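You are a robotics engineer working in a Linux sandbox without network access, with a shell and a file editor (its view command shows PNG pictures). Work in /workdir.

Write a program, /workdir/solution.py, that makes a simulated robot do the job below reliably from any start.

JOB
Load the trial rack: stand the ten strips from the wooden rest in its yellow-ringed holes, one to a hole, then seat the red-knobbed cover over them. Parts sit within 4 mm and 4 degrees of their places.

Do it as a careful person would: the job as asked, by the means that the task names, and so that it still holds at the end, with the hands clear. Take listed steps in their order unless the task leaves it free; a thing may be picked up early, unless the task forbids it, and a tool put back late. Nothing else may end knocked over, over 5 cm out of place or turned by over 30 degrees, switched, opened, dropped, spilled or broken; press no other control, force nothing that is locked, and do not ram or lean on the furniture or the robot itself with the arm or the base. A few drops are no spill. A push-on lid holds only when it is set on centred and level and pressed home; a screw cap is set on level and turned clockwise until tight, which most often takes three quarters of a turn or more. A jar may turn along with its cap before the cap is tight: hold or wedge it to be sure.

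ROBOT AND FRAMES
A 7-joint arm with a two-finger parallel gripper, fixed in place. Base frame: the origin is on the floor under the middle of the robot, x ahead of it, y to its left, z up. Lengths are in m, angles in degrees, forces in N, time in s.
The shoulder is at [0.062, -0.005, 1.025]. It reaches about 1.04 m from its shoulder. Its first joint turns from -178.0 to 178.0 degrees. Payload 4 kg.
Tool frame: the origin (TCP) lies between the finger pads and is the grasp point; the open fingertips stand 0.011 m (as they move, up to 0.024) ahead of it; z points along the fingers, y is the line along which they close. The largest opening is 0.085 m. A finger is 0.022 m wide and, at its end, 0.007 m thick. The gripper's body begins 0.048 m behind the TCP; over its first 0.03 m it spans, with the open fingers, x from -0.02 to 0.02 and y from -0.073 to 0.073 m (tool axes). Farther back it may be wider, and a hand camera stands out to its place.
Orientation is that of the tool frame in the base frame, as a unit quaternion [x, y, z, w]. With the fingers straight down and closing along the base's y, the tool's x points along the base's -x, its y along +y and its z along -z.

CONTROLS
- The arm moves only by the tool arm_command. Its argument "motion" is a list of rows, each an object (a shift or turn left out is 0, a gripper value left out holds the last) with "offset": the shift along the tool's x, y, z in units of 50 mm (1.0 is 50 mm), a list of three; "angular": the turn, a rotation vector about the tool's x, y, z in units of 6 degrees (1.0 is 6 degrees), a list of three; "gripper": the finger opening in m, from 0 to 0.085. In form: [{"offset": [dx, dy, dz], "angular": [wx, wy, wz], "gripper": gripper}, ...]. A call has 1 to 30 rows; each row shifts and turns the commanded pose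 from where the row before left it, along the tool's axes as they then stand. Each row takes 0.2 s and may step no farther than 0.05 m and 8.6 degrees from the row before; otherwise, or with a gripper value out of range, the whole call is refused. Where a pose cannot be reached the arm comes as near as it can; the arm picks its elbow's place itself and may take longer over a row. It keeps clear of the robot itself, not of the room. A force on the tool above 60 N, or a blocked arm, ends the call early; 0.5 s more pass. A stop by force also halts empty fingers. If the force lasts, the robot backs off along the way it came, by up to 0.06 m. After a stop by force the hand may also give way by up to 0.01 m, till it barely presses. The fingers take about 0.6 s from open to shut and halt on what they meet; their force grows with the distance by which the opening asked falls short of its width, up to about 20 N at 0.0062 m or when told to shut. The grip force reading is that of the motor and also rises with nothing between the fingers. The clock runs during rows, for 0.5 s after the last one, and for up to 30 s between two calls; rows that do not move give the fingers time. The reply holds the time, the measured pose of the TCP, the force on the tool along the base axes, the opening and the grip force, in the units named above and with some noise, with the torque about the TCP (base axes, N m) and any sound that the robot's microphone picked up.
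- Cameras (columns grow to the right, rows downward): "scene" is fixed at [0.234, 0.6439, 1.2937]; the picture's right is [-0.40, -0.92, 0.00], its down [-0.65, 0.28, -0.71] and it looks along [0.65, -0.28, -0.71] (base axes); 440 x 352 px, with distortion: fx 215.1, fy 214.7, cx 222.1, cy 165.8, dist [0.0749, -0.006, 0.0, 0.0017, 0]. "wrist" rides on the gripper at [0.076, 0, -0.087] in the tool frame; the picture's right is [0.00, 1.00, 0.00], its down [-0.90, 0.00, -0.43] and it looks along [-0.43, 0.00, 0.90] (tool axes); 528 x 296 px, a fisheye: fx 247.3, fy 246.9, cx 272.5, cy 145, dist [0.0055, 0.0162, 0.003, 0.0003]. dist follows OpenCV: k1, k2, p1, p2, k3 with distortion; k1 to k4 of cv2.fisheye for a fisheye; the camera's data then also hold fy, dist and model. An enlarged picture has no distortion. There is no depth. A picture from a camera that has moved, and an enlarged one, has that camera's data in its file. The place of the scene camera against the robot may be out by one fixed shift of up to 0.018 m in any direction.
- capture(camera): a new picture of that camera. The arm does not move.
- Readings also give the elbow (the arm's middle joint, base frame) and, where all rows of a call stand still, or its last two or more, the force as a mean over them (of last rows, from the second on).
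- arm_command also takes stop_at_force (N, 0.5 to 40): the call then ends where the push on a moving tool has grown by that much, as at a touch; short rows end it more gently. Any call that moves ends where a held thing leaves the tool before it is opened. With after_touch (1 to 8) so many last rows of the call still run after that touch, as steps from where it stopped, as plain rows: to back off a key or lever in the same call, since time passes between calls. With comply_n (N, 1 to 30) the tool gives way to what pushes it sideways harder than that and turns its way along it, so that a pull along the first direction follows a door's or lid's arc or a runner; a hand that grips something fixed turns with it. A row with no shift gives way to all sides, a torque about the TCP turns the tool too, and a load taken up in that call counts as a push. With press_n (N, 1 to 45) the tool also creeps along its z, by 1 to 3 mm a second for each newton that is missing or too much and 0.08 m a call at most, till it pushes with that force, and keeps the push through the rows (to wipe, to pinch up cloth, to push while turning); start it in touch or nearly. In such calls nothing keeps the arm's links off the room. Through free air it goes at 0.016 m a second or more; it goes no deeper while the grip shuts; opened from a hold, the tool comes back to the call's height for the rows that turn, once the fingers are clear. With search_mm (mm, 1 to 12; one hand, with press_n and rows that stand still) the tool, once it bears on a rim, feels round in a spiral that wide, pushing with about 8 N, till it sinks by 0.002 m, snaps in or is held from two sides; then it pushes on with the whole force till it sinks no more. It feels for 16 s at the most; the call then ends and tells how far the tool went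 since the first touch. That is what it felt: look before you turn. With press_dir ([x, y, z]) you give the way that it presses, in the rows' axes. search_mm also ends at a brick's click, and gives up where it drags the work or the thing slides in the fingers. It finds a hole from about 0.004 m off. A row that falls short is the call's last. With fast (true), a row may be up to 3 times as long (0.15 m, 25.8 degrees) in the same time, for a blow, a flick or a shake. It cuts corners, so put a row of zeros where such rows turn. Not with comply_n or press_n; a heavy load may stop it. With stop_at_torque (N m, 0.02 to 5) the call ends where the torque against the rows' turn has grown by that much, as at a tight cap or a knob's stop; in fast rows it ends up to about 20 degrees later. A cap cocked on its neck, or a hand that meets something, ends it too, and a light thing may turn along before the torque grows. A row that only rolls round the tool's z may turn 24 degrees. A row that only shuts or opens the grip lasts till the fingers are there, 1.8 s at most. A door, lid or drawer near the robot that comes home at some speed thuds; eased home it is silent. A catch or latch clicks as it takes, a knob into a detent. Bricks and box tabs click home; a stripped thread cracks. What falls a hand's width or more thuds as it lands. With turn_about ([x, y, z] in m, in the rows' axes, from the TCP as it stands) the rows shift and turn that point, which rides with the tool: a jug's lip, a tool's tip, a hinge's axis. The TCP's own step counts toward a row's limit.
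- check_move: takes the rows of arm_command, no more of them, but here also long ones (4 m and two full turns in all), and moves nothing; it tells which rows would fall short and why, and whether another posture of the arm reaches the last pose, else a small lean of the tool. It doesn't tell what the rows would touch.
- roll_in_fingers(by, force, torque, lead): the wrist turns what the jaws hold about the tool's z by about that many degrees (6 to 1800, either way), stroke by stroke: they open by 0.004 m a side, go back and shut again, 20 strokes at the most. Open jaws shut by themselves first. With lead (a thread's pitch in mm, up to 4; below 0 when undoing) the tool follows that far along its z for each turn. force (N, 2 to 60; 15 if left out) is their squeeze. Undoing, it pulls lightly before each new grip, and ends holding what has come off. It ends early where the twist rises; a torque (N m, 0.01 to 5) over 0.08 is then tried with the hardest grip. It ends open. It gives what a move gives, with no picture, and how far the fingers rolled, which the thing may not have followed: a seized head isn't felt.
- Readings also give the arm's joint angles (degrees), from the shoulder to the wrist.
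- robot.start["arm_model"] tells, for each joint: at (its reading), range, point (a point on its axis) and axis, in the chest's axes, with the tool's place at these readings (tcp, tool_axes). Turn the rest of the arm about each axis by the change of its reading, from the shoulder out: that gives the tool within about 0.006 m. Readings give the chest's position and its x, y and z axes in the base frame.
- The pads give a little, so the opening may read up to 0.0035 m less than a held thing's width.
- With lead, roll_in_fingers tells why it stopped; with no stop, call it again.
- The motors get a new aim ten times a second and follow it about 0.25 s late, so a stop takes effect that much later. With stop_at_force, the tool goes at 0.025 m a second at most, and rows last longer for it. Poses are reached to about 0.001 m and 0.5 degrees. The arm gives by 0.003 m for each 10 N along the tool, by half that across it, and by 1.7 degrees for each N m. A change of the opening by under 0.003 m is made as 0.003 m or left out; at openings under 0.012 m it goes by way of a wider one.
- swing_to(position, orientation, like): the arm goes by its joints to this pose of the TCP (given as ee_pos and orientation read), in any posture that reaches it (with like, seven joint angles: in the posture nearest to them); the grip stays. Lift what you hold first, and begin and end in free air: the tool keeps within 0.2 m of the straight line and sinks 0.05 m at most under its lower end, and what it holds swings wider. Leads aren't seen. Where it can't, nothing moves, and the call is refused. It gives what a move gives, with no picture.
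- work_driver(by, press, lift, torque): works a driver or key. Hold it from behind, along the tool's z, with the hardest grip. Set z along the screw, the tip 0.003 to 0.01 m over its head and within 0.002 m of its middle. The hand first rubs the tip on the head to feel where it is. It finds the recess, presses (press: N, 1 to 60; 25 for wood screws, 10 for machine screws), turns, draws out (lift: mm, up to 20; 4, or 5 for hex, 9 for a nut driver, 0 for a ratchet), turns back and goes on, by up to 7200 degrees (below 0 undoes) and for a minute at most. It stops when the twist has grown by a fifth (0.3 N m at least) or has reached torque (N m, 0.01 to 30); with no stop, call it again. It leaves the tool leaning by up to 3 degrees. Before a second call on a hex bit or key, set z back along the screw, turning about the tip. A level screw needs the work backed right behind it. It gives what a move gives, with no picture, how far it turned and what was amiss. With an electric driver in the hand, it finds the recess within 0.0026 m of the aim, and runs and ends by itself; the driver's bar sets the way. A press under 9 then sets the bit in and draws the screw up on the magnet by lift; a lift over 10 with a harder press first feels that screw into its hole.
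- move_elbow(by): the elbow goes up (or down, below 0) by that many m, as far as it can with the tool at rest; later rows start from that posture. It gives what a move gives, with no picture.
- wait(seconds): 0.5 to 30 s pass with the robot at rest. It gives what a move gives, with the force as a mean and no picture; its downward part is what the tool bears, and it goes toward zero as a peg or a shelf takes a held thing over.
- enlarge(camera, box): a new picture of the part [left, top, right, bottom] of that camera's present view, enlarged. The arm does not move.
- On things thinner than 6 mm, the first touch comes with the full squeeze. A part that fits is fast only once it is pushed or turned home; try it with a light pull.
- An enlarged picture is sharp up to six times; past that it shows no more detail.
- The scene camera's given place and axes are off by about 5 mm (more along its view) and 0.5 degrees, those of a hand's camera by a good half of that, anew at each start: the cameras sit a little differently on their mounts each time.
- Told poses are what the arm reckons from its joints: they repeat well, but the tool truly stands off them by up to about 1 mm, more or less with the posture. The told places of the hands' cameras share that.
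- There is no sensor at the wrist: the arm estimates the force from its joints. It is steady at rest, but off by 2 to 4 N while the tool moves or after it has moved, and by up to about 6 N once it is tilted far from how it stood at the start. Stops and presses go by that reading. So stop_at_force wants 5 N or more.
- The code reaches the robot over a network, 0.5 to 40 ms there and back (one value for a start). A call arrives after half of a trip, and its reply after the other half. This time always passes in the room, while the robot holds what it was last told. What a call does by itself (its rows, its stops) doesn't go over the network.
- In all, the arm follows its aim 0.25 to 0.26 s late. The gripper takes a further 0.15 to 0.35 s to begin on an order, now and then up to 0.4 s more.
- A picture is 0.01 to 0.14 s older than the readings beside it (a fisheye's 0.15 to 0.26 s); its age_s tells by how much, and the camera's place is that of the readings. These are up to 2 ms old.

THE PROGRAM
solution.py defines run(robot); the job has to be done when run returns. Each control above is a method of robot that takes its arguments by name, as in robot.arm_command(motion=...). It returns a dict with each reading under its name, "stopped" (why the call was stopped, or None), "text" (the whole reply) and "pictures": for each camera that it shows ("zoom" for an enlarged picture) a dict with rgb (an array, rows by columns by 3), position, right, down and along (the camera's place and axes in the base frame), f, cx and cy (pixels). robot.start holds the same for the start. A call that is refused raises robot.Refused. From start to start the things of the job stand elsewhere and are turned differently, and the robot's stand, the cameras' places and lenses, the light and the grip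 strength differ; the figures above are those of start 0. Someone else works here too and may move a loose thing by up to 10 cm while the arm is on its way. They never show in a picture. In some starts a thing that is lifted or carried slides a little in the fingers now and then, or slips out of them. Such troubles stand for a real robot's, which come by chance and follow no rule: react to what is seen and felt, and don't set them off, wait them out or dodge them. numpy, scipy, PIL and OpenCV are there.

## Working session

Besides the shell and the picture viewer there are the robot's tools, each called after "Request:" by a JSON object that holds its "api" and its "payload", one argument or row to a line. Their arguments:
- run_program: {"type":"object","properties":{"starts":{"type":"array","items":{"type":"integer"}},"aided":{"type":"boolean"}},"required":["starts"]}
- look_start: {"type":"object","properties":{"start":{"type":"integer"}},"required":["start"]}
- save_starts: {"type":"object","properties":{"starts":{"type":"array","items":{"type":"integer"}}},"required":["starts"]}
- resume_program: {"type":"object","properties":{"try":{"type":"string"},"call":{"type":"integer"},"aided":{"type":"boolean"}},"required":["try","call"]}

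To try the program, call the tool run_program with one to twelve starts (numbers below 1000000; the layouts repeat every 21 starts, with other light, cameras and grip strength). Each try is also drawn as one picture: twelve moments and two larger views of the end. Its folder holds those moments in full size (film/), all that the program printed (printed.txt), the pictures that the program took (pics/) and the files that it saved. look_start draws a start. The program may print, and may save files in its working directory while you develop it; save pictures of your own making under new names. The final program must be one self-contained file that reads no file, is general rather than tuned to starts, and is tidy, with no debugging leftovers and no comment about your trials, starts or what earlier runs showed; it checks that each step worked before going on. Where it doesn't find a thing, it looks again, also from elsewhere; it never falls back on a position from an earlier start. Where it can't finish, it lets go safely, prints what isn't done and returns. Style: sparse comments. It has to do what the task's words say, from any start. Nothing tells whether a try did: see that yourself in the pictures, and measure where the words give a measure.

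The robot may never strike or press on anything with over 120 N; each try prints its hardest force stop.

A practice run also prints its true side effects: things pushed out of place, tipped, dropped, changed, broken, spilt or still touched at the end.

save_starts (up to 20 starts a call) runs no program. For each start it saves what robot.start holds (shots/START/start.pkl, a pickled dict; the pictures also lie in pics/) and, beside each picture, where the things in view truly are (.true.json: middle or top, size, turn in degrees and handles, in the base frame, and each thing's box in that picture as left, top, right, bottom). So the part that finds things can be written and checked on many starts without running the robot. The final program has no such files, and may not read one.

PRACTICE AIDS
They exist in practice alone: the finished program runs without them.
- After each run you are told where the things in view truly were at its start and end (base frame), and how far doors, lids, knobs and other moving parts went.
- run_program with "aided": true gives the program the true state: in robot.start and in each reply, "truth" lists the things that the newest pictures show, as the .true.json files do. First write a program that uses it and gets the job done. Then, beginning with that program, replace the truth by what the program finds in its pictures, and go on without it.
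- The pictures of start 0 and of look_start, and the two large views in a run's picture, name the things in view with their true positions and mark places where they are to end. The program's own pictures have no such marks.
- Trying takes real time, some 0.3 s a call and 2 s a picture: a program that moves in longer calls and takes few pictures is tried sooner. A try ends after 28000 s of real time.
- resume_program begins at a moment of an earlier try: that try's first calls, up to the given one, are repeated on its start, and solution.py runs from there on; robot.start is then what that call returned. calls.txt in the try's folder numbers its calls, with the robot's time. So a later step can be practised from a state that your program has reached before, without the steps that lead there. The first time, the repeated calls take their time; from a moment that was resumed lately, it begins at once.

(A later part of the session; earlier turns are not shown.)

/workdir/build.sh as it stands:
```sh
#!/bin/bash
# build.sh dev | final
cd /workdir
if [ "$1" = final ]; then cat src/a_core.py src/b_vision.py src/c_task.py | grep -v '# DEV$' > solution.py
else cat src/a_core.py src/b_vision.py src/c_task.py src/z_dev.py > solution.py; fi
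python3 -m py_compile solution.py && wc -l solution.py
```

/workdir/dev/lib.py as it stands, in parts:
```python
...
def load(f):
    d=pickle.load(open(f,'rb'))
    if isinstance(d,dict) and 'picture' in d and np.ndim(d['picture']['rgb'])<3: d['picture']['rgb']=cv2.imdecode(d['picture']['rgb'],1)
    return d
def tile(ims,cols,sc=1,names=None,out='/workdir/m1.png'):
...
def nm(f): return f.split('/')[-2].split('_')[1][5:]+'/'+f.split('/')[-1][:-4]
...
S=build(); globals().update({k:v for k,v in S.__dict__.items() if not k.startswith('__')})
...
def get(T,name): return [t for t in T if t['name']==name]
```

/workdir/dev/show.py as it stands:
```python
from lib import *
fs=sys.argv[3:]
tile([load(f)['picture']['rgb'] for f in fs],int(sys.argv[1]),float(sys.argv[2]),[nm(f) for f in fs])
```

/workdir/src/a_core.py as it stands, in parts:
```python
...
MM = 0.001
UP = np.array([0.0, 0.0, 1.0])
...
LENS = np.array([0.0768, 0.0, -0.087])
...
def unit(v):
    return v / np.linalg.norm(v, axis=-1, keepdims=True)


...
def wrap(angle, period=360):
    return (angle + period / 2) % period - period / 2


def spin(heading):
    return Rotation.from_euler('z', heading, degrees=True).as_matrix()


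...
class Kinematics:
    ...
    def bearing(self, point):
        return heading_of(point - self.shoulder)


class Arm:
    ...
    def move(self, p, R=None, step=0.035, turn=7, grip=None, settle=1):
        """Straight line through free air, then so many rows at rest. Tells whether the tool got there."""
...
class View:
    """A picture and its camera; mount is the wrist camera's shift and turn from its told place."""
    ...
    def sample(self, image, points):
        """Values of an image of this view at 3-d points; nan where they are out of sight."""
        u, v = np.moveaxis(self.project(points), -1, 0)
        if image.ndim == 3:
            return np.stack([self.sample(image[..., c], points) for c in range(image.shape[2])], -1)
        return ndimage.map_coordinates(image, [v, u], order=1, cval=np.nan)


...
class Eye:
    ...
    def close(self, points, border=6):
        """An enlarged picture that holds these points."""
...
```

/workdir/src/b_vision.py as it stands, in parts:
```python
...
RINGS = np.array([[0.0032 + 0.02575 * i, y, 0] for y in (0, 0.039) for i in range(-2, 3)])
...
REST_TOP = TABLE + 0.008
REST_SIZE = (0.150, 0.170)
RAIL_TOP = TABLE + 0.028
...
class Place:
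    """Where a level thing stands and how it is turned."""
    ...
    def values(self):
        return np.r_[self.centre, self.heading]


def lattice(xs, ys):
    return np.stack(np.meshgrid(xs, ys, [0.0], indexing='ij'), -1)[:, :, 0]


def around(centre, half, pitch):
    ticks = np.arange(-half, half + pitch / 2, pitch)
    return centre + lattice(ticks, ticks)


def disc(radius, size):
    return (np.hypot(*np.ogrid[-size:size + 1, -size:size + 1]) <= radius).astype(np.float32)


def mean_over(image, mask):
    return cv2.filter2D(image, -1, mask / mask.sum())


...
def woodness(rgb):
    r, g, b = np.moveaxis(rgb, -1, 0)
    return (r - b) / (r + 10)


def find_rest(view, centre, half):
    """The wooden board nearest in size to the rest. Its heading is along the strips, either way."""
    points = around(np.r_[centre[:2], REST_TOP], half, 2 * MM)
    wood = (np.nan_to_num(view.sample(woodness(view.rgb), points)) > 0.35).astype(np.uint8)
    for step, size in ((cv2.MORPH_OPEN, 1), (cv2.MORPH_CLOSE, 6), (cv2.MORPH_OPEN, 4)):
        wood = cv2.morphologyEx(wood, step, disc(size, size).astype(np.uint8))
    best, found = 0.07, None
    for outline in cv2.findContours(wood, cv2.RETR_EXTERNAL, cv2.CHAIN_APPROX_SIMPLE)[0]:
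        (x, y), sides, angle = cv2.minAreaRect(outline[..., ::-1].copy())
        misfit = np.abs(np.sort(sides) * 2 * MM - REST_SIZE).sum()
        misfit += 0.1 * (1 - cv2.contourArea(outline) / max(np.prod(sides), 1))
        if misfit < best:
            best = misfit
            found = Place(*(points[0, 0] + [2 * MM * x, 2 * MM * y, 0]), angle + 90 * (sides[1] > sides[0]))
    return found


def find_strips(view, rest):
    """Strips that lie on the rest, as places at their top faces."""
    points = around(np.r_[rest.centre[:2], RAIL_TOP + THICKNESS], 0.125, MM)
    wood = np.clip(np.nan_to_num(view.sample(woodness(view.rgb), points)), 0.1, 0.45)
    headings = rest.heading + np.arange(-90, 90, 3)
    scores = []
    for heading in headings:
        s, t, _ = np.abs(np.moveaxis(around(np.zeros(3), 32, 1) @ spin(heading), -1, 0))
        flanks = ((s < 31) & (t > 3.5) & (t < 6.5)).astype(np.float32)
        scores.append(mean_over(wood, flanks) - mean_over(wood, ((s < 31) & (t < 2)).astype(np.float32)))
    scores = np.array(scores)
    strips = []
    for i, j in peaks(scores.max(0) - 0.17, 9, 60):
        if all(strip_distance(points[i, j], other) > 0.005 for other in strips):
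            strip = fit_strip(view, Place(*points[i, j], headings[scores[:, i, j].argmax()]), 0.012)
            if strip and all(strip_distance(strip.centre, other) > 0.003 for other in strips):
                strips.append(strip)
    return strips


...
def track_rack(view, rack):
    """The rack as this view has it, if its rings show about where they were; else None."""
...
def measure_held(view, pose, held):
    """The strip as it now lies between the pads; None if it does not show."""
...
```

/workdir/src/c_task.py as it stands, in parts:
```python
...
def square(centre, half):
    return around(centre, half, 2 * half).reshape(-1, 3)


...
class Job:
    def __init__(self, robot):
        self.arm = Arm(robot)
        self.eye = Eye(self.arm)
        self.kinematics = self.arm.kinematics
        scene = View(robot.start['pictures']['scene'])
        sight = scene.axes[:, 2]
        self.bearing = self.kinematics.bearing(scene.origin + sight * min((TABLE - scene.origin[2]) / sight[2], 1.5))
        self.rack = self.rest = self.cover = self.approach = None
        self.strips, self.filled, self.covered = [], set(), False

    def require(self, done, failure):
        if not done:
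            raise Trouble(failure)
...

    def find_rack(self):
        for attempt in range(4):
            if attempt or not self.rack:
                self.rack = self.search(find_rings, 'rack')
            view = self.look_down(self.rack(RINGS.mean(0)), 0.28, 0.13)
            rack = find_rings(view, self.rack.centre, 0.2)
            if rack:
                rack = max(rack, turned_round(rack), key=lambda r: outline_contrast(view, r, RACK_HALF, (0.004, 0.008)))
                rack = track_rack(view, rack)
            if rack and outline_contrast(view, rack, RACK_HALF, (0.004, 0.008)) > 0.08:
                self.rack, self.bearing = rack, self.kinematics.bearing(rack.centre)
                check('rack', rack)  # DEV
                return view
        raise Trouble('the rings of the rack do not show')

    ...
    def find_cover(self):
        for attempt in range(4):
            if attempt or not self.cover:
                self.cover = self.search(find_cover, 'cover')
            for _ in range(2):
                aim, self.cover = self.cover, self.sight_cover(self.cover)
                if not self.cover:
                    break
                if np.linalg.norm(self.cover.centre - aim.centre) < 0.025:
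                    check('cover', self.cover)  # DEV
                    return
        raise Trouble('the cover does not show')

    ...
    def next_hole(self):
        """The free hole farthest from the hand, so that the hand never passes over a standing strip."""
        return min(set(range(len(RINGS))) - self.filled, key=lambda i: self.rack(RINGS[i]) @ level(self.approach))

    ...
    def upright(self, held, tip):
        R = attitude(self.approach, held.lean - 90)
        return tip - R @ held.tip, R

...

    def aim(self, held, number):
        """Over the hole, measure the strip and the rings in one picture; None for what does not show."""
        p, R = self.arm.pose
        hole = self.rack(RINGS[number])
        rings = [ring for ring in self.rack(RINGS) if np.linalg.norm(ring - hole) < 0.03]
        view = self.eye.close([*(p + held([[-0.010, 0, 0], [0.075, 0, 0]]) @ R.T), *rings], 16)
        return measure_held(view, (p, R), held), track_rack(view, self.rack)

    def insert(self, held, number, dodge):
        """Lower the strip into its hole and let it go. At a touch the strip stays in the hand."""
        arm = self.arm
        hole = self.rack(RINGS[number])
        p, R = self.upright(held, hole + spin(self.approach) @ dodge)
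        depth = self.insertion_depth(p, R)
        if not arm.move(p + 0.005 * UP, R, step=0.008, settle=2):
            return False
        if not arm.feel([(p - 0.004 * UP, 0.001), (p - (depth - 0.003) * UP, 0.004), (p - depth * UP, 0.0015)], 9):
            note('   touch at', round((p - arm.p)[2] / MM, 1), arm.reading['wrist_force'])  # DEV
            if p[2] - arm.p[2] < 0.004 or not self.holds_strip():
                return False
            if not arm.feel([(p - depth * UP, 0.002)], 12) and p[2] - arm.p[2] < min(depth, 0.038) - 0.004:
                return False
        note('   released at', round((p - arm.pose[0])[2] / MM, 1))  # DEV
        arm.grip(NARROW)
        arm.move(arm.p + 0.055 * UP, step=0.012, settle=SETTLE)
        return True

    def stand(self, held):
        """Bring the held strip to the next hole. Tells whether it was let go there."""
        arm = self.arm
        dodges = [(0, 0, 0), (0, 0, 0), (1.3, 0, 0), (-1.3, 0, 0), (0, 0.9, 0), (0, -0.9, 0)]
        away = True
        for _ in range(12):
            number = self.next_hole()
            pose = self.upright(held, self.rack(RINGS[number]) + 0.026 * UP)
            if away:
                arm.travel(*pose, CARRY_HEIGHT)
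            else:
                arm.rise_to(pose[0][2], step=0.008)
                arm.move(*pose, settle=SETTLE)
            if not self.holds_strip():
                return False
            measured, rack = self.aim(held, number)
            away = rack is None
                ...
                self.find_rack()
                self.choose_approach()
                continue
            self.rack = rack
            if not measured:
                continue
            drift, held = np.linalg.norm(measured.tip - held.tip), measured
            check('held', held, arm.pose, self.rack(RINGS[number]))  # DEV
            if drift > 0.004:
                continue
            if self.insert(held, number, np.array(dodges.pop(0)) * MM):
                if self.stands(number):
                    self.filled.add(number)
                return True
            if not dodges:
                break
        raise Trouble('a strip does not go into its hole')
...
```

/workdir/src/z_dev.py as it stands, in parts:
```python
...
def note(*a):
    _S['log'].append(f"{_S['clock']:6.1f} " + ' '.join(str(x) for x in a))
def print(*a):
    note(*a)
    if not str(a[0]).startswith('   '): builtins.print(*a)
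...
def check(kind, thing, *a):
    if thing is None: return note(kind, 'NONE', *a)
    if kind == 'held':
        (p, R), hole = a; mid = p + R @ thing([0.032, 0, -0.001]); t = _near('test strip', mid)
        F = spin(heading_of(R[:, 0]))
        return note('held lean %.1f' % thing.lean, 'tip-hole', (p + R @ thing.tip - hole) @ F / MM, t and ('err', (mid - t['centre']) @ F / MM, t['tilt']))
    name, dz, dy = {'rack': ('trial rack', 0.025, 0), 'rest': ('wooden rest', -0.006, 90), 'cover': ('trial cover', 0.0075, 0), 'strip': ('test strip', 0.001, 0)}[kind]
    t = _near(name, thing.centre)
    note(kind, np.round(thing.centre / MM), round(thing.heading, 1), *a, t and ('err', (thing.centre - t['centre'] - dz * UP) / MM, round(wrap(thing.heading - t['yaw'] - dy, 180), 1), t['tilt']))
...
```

View /workdir/m1.png

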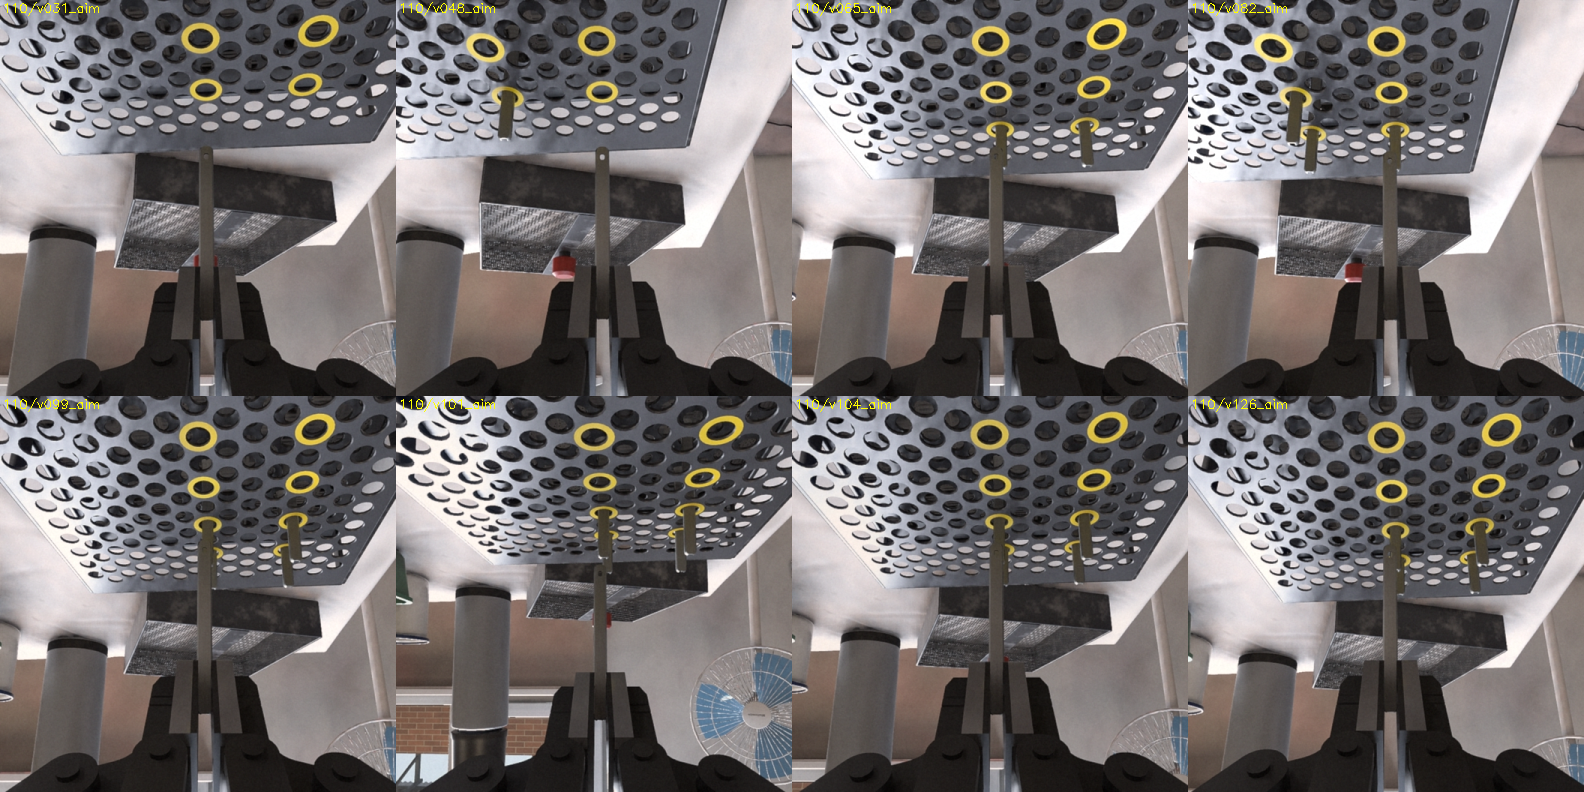

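```bash
cd /workdir && cat > dev/t20.py <<'E'
from lib import *
import time
fs=sorted(glob.glob('/workdir/runs/01[45]*/v*_search.pkl')+glob.glob('/workdir/runs/01[45]*/v*_find_rest.pkl'))
ims=[];names=[]
for f in fs:
    d=load(f); t=get(d['truth'],'wooden rest')
    if not t: continue
    v=View(d['picture'],d['mount']); c=np.array(t[0]['centre'])
    pts=around(np.r_[c[:2],REST_TOP],0.16,2*MM)
    w=np.nan_to_num(v.sample(woodness(v.rgb),pts))
    ims+= [np.nan_to_num(v.sample(v.rgb,pts)), np.clip(w,0,0.7)/0.7*255]; names+=[nm(f),'']
print(len(ims))
tile(ims[:96],12,0.8,names)
E
cd dev && python3 t20.py
```

```text
66
```

View /workdir/m1.png

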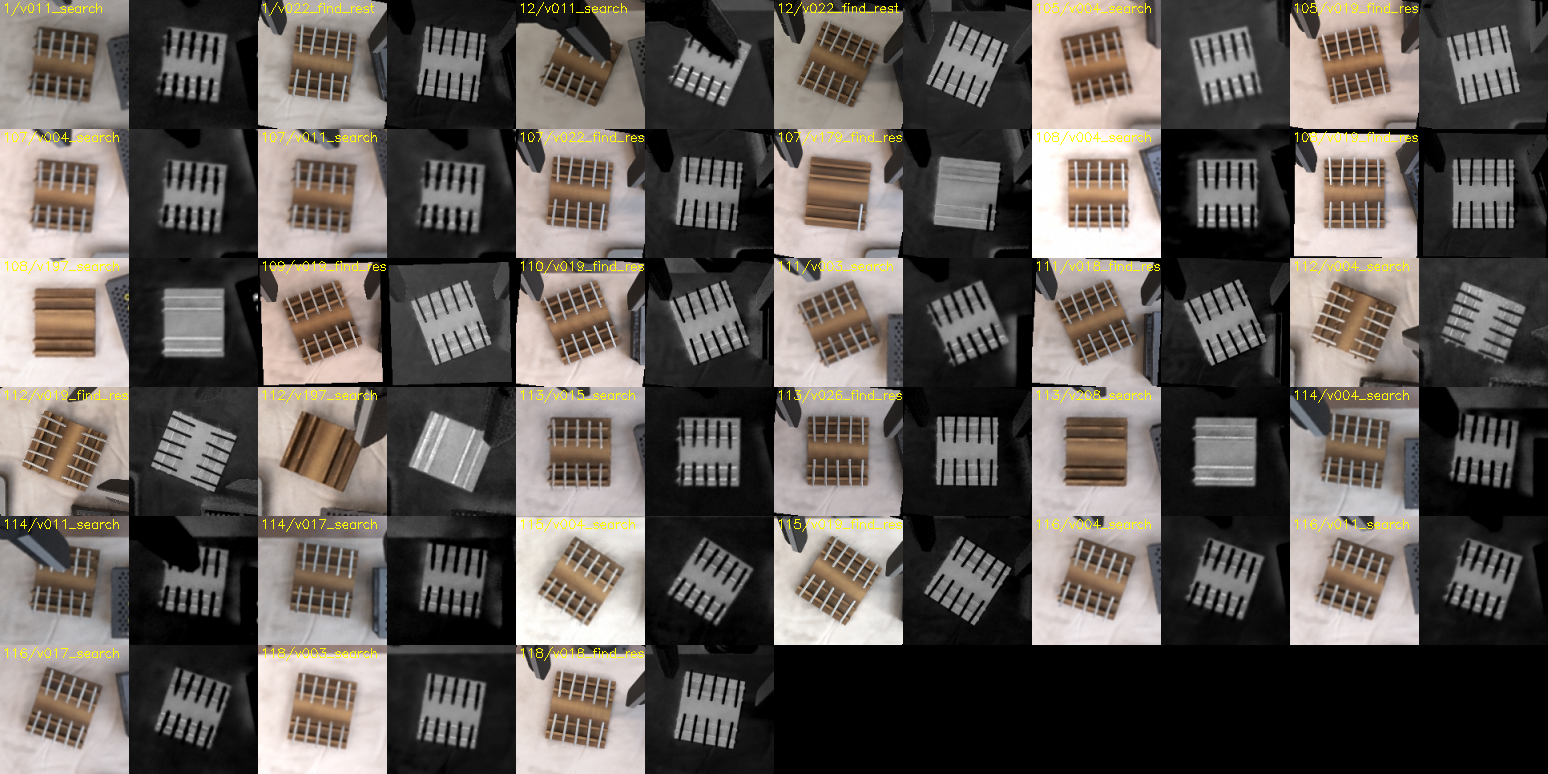

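```bash
cd /workdir && python3 - <<'E'
import re
s=open('src/b_vision.py').read()
a=s.index('def find_rest('); b=s.index('def find_strips(')
s=s[:a]+'''def find_rest(view, centre, half):
    """A wooden board of the rest's size within that square. Its heading is along the strips, either way."""
    pitch = 0.004
    points = around(np.r_[centre[:2], REST_TOP], half, pitch)
    wood = ndimage.grey_closing(np.clip(np.nan_to_num(view.sample(woodness(view.rgb), points)), 0, 0.5), 4)
    best, found = 0.1, None
    for heading in range(0, 180, 3):
        local = (around(np.zeros(3), 0.14, pitch) @ spin(heading))[..., :2]
        beyond = np.concatenate([local - REST_HALF, -local - REST_HALF], -1)
        outside = beyond.max(-1)
        flanks = [mean_over(wood, (side == outside) & (side > 0.002) & (side < 0.016)) for side in np.moveaxis(beyond, -1, 0)]
        board = np.minimum(mean_over(wood, outside < 0), mean_over(wood, (outside < 0) & (outside > -0.014)))
        score = board - 0.5 * (np.mean(flanks, 0) + np.max(flanks, 0))
        if score.max() > best:
            best, found = score.max(), Place(*points.reshape(-1, 3)[score.argmax()], heading)
    print('      rest score %.2f' % best)  # DEV
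    return found


'''+s[b:]
s=s.replace("REST_SIZE = (0.150, 0.170)","REST_HALF = np.array([0.085, 0.075])")
s=s.replace("return cv2.filter2D(image, -1, mask / mask.sum())","return cv2.filter2D(image, -1, np.float32(mask / mask.sum()))")
s=s.replace("flanks = ((s < 31) & (t > 3.5) & (t < 6.5)).astype(np.float32)","flanks = (s < 31) & (t > 3.5) & (t < 6.5)").replace("mean_over(wood, ((s < 31) & (t < 2)).astype(np.float32))","mean_over(wood, (s < 31) & (t < 2))")
s=s.replace("return (np.hypot(*np.ogrid[-size:size + 1, -size:size + 1]) <= radius).astype(np.float32)","return np.float32(np.hypot(*np.ogrid[-size:size + 1, -size:size + 1]) <= radius)")
open('src/b_vision.py','w').write(s)
E
cat > dev/t21.py <<'E'
from lib import *
import time,json
out=[]
S.print=lambda *a: out.append(a[0].strip())
fs=sorted(glob.glob('/workdir/runs/01[45]*/v*_search.pkl')+glob.glob('/workdir/runs/01[45]*/v*_find_rest.pkl'))
for f in fs:
    d=load(f); t=get(d['truth'],'wooden rest')
    v=View(d['picture'],d['mount']); t0=time.time()
    r=find_rest(v,v.origin,0.5); dt=time.time()-t0
    print(nm(f),out[-1],'%.1fs'%dt,'vis' if t else 'hidden', None if not r else (r.centre if not t else ((r.centre-t[0]['centre'])[:2]*1e3,wrap(r.heading-t[0]['yaw']-90,180))))
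for k in sorted(map(int,[x.split('/')[-1] for x in glob.glob('/workdir/shots/*')])):
    st=pickle.load(open(f'/workdir/shots/{k}/start.pkl','rb'))
    T=[]
    for j in glob.glob(f'/workdir/shots/{k}/**/*.true.json',recursive=True):
        x=json.load(open(j)); T+=x if isinstance(x,list) else x.get('things',[])
    t=get(T,'wooden rest'); row=[k]
    for cam in ('scene','wrist'):
        v=View(st['pictures'][cam]); r=find_rest(v,np.array([0.06,0,0]),1.0)
        row+=[cam,out[-1],None if not r else (r.centre if not t else ((r.centre-t[0]['centre'])[:2]*1e3))]
    print(*row)
E
cd dev && python3 t21.py
```

```text
1/v004_search rest score 0.12 0.9s hidden [ 0.7  -0.12  0.76]
1/v011_search rest score 0.21 0.8s vis (array([ 0.8, -4.2]), -1.0)
1/v022_find_rest rest score 0.26 0.9s vis (array([-1.88,  0.32]), -1.0)
12/v004_search rest score 0.11 0.8s hidden [ 0.67 -0.13  0.76]
12/v011_search rest score 0.18 0.9s vis (array([-4.1,  2.4]), 0.0)
12/v022_find_rest rest score 0.30 0.8s vis (array([-0.67, -0.87]), 0.0)
105/v004_search rest score 0.23 0.8s vis (array([ 1.3, -0.6]), 0.0)
105/v019_find_rest rest score 0.28 0.9s vis (array([ 1.07, -0.95]), 0.0)
105/v207_search rest score 0.25 0.8s hidden [ 0.73 -0.11  0.76]
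107/v004_search rest score 0.19 0.8s vis (array([ 3.4, -1.2]), 0.0)
107/v011_search rest score 0.18 0.9s vis (array([ 4.8, -2.8]), 0.0)
107/v022_find_rest rest score 0.24 0.8s vis (array([-0.67, -4.16]), 0.0)
107/v179_find_rest rest score 0.25 0.9s vis (array([ 0.53, -3.64]), 0.0)
108/v004_search rest score 0.25 0.9s vis (array([-1.7,  4.6]), 0.0)
108/v019_find_rest rest score 0.27 0.9s vis (array([0.26, 0.84]), 0.0)
108/v197_search rest score 0.29 0.8s vis (array([1.45, 0.61]), 0.0)
109/v004_search rest score 0.23 0.8s hidden [0.7  0.02 0.76]
109/v019_find_rest rest score 0.27 0.8s vis (array([ 1.34, -2.73]), 0.0)
110/v004_search rest score 0.21 0.9s hidden [ 0.66 -0.06  0.76]
110/v019_find_rest rest score 0.24 0.8s vis (array([0.66, 0.46]), 0.0)
111/v003_search rest score 0.21 0.8s vis (array([-0.2, -0.4]), 0.0)
111/v018_find_rest rest score 0.27 0.8s vis (array([1.9 , 0.24]), 0.0)
112/v004_search rest score 0.23 0.9s vis (array([ 0.1, -0.8]), 1.0)
112/v019_find_rest rest score 0.29 0.9s vis (array([0.22, 0.47]), 1.0)
112/v197_search rest score 0.27 0.8s vis (array([-1.84,  1.53]), 1.0)
113/v004_search rest score 0.10 0.9s hidden None
113/v008_search rest score 0.14 0.9s hidden [ 0.73 -0.02  0.76]
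113/v015_search rest score 0.28 0.9s vis (array([ 1.7, -1.9]), 1.0)
113/v026_find_rest rest score 0.31 0.9s vis (array([ 0.96, -1.21]), 1.0)
113/v208_search rest score 0.31 0.9s vis (array([ 2.14, -0.52]), 1.0)
114/v004_search rest score 0.22 0.8s vis (array([-2.2,  3.4]), -1.0)
114/v011_search rest score 0.18 0.9s vis (array([-4.3,  1. ]), -1.0)
114/v014_search rest score 0.13 0.9s hidden [ 0.58 -0.03  0.76]
114/v017_search rest score 0.19 0.8s vis (array([-0.3,  2.7]), 2.0)
114/v020_search rest score 0.10 0.8s hidden None
114/v023_search rest score 0.10 0.8s hidden [ 0.58 -0.03  0.76]
114/v027_search rest score 0.10 0.8s hidden [ 0.39 -0.75  0.76]
114/v030_search rest score 0.10 0.8s hidden None
114/v033_search rest score 0.10 0.9s hidden None
115/v004_search rest score 0.25 0.8s vis (array([-0.5,  2.2]), 0.0)
115/v019_find_rest rest score 0.27 0.8s vis (array([-1.62,  1.18]), 0.0)
116/v004_search rest score 0.21 0.9s vis (array([-6.4, -0.3]), 1.0)
116/v011_search rest score 0.20 0.8s vis (array([-4.3, -1.8]), 1.0)
116/v014_search rest score 0.19 0.9s hidden [ 0.67 -0.11  0.76]
116/v017_search rest score 0.20 0.8s vis (array([-4.1, -1.1]), 1.0)
116/v020_search rest score 0.10 0.9s hidden None
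116/v023_search rest score 0.18 0.8s hidden [ 0.68 -0.12  0.76]
116/v026_search rest score 0.10 0.9s hidden None
116/v029_search rest score 0.10 0.8s hidden None
116/v033_search rest score 0.10 0.9s hidden None
118/v003_search rest score 0.24 0.9s vis (array([ 2.7, -2.9]), 1.0)
118/v018_find_rest rest score 0.28 0.9s vis (array([0.74, 0.91]), 1.0)
0 scene rest score 0.15 [ 0.74 -0.13  0.76] wrist rest score 0.10 None
1 scene rest score 0.20 [ 0.71 -0.12  0.76] wrist rest score 0.21 [ 0.7  -0.12  0.76]
2 scene rest score 0.10 None wrist rest score 0.24 [-5.  0.]
3 scene rest score 0.19 [-8. -6.] wrist rest score 0.22 [-4. -2.]
4 scene rest score 0.17 [0.71 0.01 0.76] wrist rest score 0.13 [0.69 0.01 0.76]
5 scene rest score 0.16 [16. 15.] wrist rest score 0.18 [ 0. -5.]
6 scene rest score 0.20 [ 0.67 -0.02  0.76] wrist rest score 0.22 [ 0.66 -0.03  0.76]
7 scene rest score 0.14 [-13. -12.] wrist rest score 0.17 [-5.  4.]
8 scene rest score 0.17 [ 18. -18.] wrist rest score 0.22 [-2. -6.]
9 scene rest score 0.16 [ 24. -30.] wrist rest score 0.30 [0. 2.]
10 scene rest score 0.18 [ 11. -20.] wrist rest score 0.20 [-1. -4.]
11 scene rest score 0.18 [ 4. -5.] wrist rest score 0.20 [-4. -5.]
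12 scene rest score 0.19 [-4. -5.] wrist rest score 0.15 [-4. -1.]
13 scene rest score 0.17 [-5.  7.] wrist rest score 0.24 [-9.  3.]
14 scene rest score 0.18 [ 0.71 -0.03  0.76] wrist rest score 0.10 None
15 scene rest score 0.24 [14.  8.] wrist rest score 0.18 [-6.  8.]
16 scene rest score 0.15 [ 13. -11.] wrist rest score 0.22 [-3.  1.]
17 scene rest score 0.15 [0.67 0.05 0.76] wrist rest score 0.10 None
18 scene rest score 0.17 [-1. -6.] wrist rest score 0.25 [-1. -2.]
19 scene rest score 0.20 [ 0.62 -0.03  0.76] wrist rest score 0.11 [ 0.59 -0.02  0.76]
20 scene rest score 0.16 [ 16. -31.] wrist rest score 0.17 [0. 1.]
21 scene rest score 0.20 [23. -8.] wrist rest score 0.22 [3. 4.]
28 scene rest score 0.20 [ 0.26 -0.57  0.76] wrist rest score 0.10 None
42 scene rest score 0.16 [19. 24.] wrist rest score 0.19 [-5. -4.]
49 scene rest score 0.24 [-1.  4.] wrist rest score 0.25 [-1.  0.]
```

```bash
cd /workdir && cat > dev/t22.py <<'E'
from lib import *
import collections
C=collections.Counter()
for r in sorted(glob.glob(sys.argv[1])):
    seen={}
    for f in sorted(glob.glob(r+'/v*.pkl')):
        d=pickle.load(open(f,'rb'))
        if not d['truth'] or not ('stands' in f or 'find_rack' in f or 'sight_cover' in f): continue
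        for t in get(d['truth'],'test strip'):
            if t['tilt']>60 and t['centre'][2]<0.8:
                key=[k for k in seen if np.linalg.norm(np.subtract(k,t['centre'][:2]))<0.006]
                seen[key[0] if key else tuple(t['centre'][:2])]=t
    print(r.split('/')[-1],len(seen),[ (t['tilt'],round(t['centre'][2]*1e3)) for t in seen.values()])
print(t)
E
cd dev && python3 t22.py '/workdir/runs/01[45]*'; cd ..; python3 dev/show.py 3 1 runs/015_start{105,107,112}/v*lower_cover.pkl
```

```text
014_start1 10 [(90, 789), (90, 789), (90, 789), (90, 789), (90, 789), (90, 789), (90, 789), (90, 789), (90, 789), (90, 789)]
014_start12 10 [(90, 789), (90, 789), (90, 789), (90, 789), (90, 789), (90, 789), (90, 789), (90, 789), (90, 789), (90, 789)]
015_start105 10 [(90, 789), (90, 789), (90, 789), (90, 789), (90, 789), (90, 789), (90, 789), (90, 789), (90, 789), (90, 789)]
015_start107 10 [(90, 789), (90, 789), (90, 789), (90, 789), (90, 789), (90, 789), (90, 789), (90, 789), (90, 789), (90, 789)]
015_start108 10 [(90, 789), (90, 789), (90, 789), (90, 789), (90, 789), (90, 789), (90, 789), (90, 789), (90, 789), (90, 789)]
015_start109 10 [(90, 789), (90, 789), (90, 789), (90, 789), (90, 789), (90, 789), (90, 789), (90, 789), (90, 789), (90, 789)]
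015_start110 4 [(90, 789), (90, 789), (90, 789), (90, 789)]
015_start111 10 [(90, 789), (90, 789), (90, 789), (90, 789), (90, 789), (90, 789), (90, 789), (90, 789), (90, 789), (90, 789)]
015_start112 10 [(90, 789), (90, 789), (90, 789), (90, 789), (90, 789), (90, 789), (90, 789), (90, 789), (90, 789), (90, 789)]
015_start113 10 [(90, 789), (90, 789), (90, 789), (90, 789), (90, 789), (90, 789), (90, 789), (90, 789), (90, 789), (90, 789)]
015_start114 0 []
015_start115 10 [(90, 789), (90, 789), (90, 789), (90, 789), (90, 789), (90, 789), (90, 789), (90, 789), (90, 789), (90, 789)]
015_start116 0 []
015_start118 10 [(90, 789), (90, 789), (90, 789), (90, 789), (90, 789), (90, 789), (90, 789), (90, 789), (90, 789), (90, 789)]
{'name': 'test strip', 'centre': [0.612, 0.13, 0.789], 'size': [0.064, 0.005, 0.002], 'yaw': 59.0, 'tilt': 90, 'foot_top_z': [0.757, 0.821]}
```

View /workdir/m1.png

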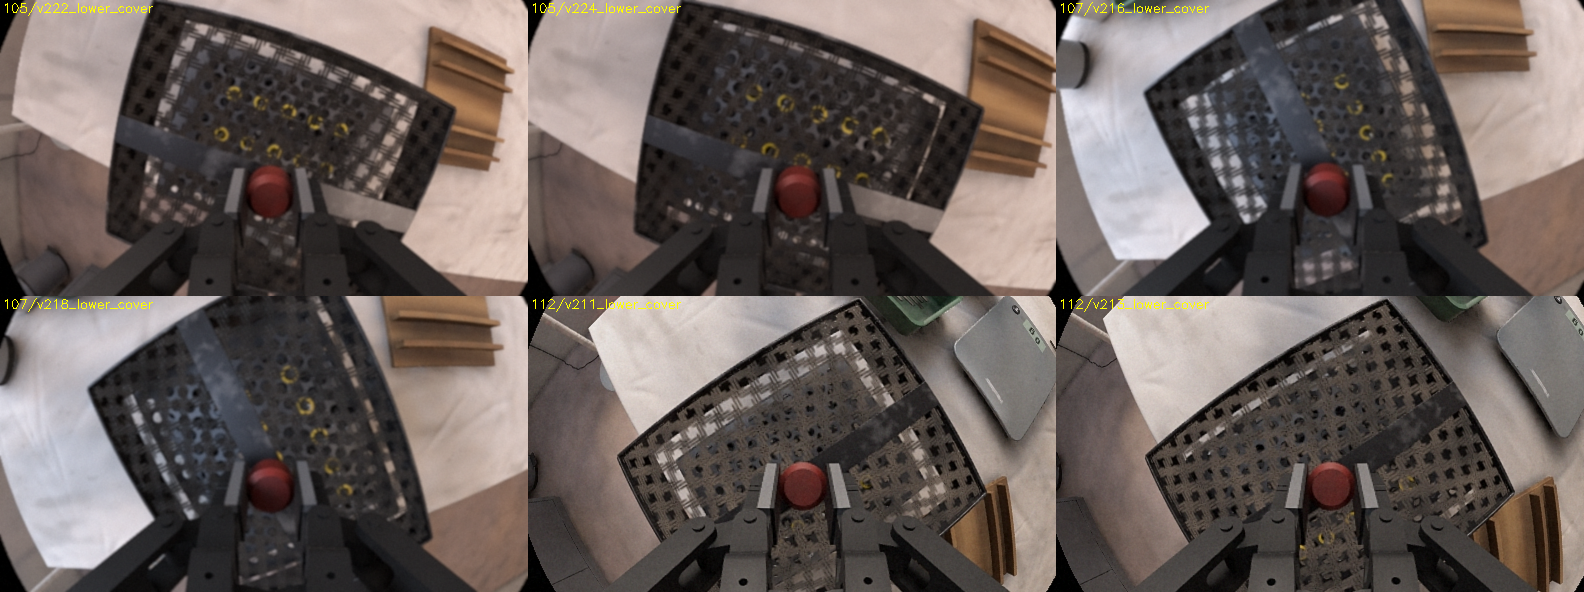

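```bash
cd /workdir && python3 - <<'E'
s=open('src/b_vision.py').read()
s=s.replace("best, found = 0.1, None\n    for heading in range(0, 180, 3)","best, found = 0.12, None\n    for heading in range(0, 180, 3)")
open('src/b_vision.py','w').write(s)
s=open('src/c_task.py').read()
a=s.index("        scene = View(robot.start"); b=s.index("        self.strips, self.filled")
s=s[:a]+'''        self.rack = self.rest = self.cover = self.approach = None
        for camera in ('wrist', 'scene'):
            self.rest = self.rest or find_rest(View(robot.start['pictures'][camera]), self.kinematics.shoulder, 0.95)
        self.bearing = self.kinematics.bearing(self.rest.centre if self.rest else self.arm.p)
'''+s[b:]
a=s.index("    def aim(self"); b=s.index("    def insert(self")
s=s[:a]+'''    def aiming_pose(self, held, number, attempt):
        """The tip near its hole, where no standing strip lies behind it in the picture."""
        stubs = (self.rack(RINGS[list(self.filled)])[:, None] + np.outer(np.linspace(0, 0.022, 8), UP)).reshape(-1, 3)
        poses = []
        for back in (0, 0.015, 0.03, 0.045, 0.06):
            for side in (0, 0.007, -0.007, 0.013, -0.013):
                p, R = self.upright(held, self.rack(RINGS[number]) + spin(self.approach) @ [back, side, 0.026])
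                lens = p + R @ LENS
                rays = unit(p + held(lattice(np.linspace(0.048, 0.078, 8), [0])[:, 0]) @ R.T - lens)
                if np.all(rays @ unit(stubs - lens).T < np.cos(0.05)):
                    poses.append((p, R))
        return poses[attempt % len(poses)] if poses else (p, R)

    def aim(self, held, number):
        """Measure the strip and the rings in one picture; None for what does not show."""
        p, R = self.arm.pose
        hole = self.rack(RINGS[number])
        rings = [ring for ring in self.rack(RINGS) if np.linalg.norm(ring - hole) < 0.03]
        view = self.eye.close([*(p + held([[-0.010, 0, 0], [0.075, 0, 0]]) @ R.T), *rings], 16)
        return measure_held(view, (p, R), held), track_rack(view, self.rack)

'''+s[b:]
s=s.replace('''        for _ in range(12):
            number = self.next_hole()
            pose = self.upright(held, self.rack(RINGS[number]) + 0.026 * UP)
''','''        for attempt in range(12):
            number = self.next_hole()
            pose = self.aiming_pose(held, number, attempt)
''')
s=s.replace("if drift > 0.004:","if drift > 0.003:")
s=s.replace('''        if not arm.move(p + 0.005 * UP, R, step=0.008, settle=2):''','''        if not (arm.move(np.r_[p[:2], arm.p[2]], R, step=0.012, settle=0) or True) or not arm.move(p + 0.005 * UP, R, step=0.008, settle=2):''')
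open('src/c_task.py','w').write(s)
E
grep -n "or True" src/c_task.py
```

```text
226:        if not (arm.move(np.r_[p[:2], arm.p[2]], R, step=0.012, settle=0) or True) or not arm.move(p + 0.005 * UP, R, step=0.008, settle=2):
```

```bash
cd /workdir && python3 - <<'E'
s=open('src/c_task.py').read()
s=s.replace('''        if not (arm.move(np.r_[p[:2], arm.p[2]], R, step=0.012, settle=0) or True) or not arm.move(p + 0.005 * UP, R, step=0.008, settle=2):''','''        if not arm.move(p + 0.005 * UP, R, step=0.008, settle=2):''')
open('src/c_task.py','w').write(s)
s=open('src/z_dev.py').read()
s=s.replace("' '.join(str(x) for x in a))","' '.join(str(x) for x in a).replace('np.float64', '').replace('array', ''))")
open('src/z_dev.py','w').write(s)
E
./build.sh dev
cat > summ.sh <<'E'
#!/bin/bash
# summ.sh RUN : the notable lines of each log
for d in runs/$1_start*; do echo "== ${d#runs/}: $(grep END $d/log.txt) aims $(grep -c 'aim\]' $d/log.txt)"; grep -E "touch|NONE|LOST|MOVED|SOUND|not arrived|Not done|Traceback|Error|STRAY" $d/log.txt | cut -c1-170; done
E
chmod +x summ.sh
```

```text
1120 solution.py
```

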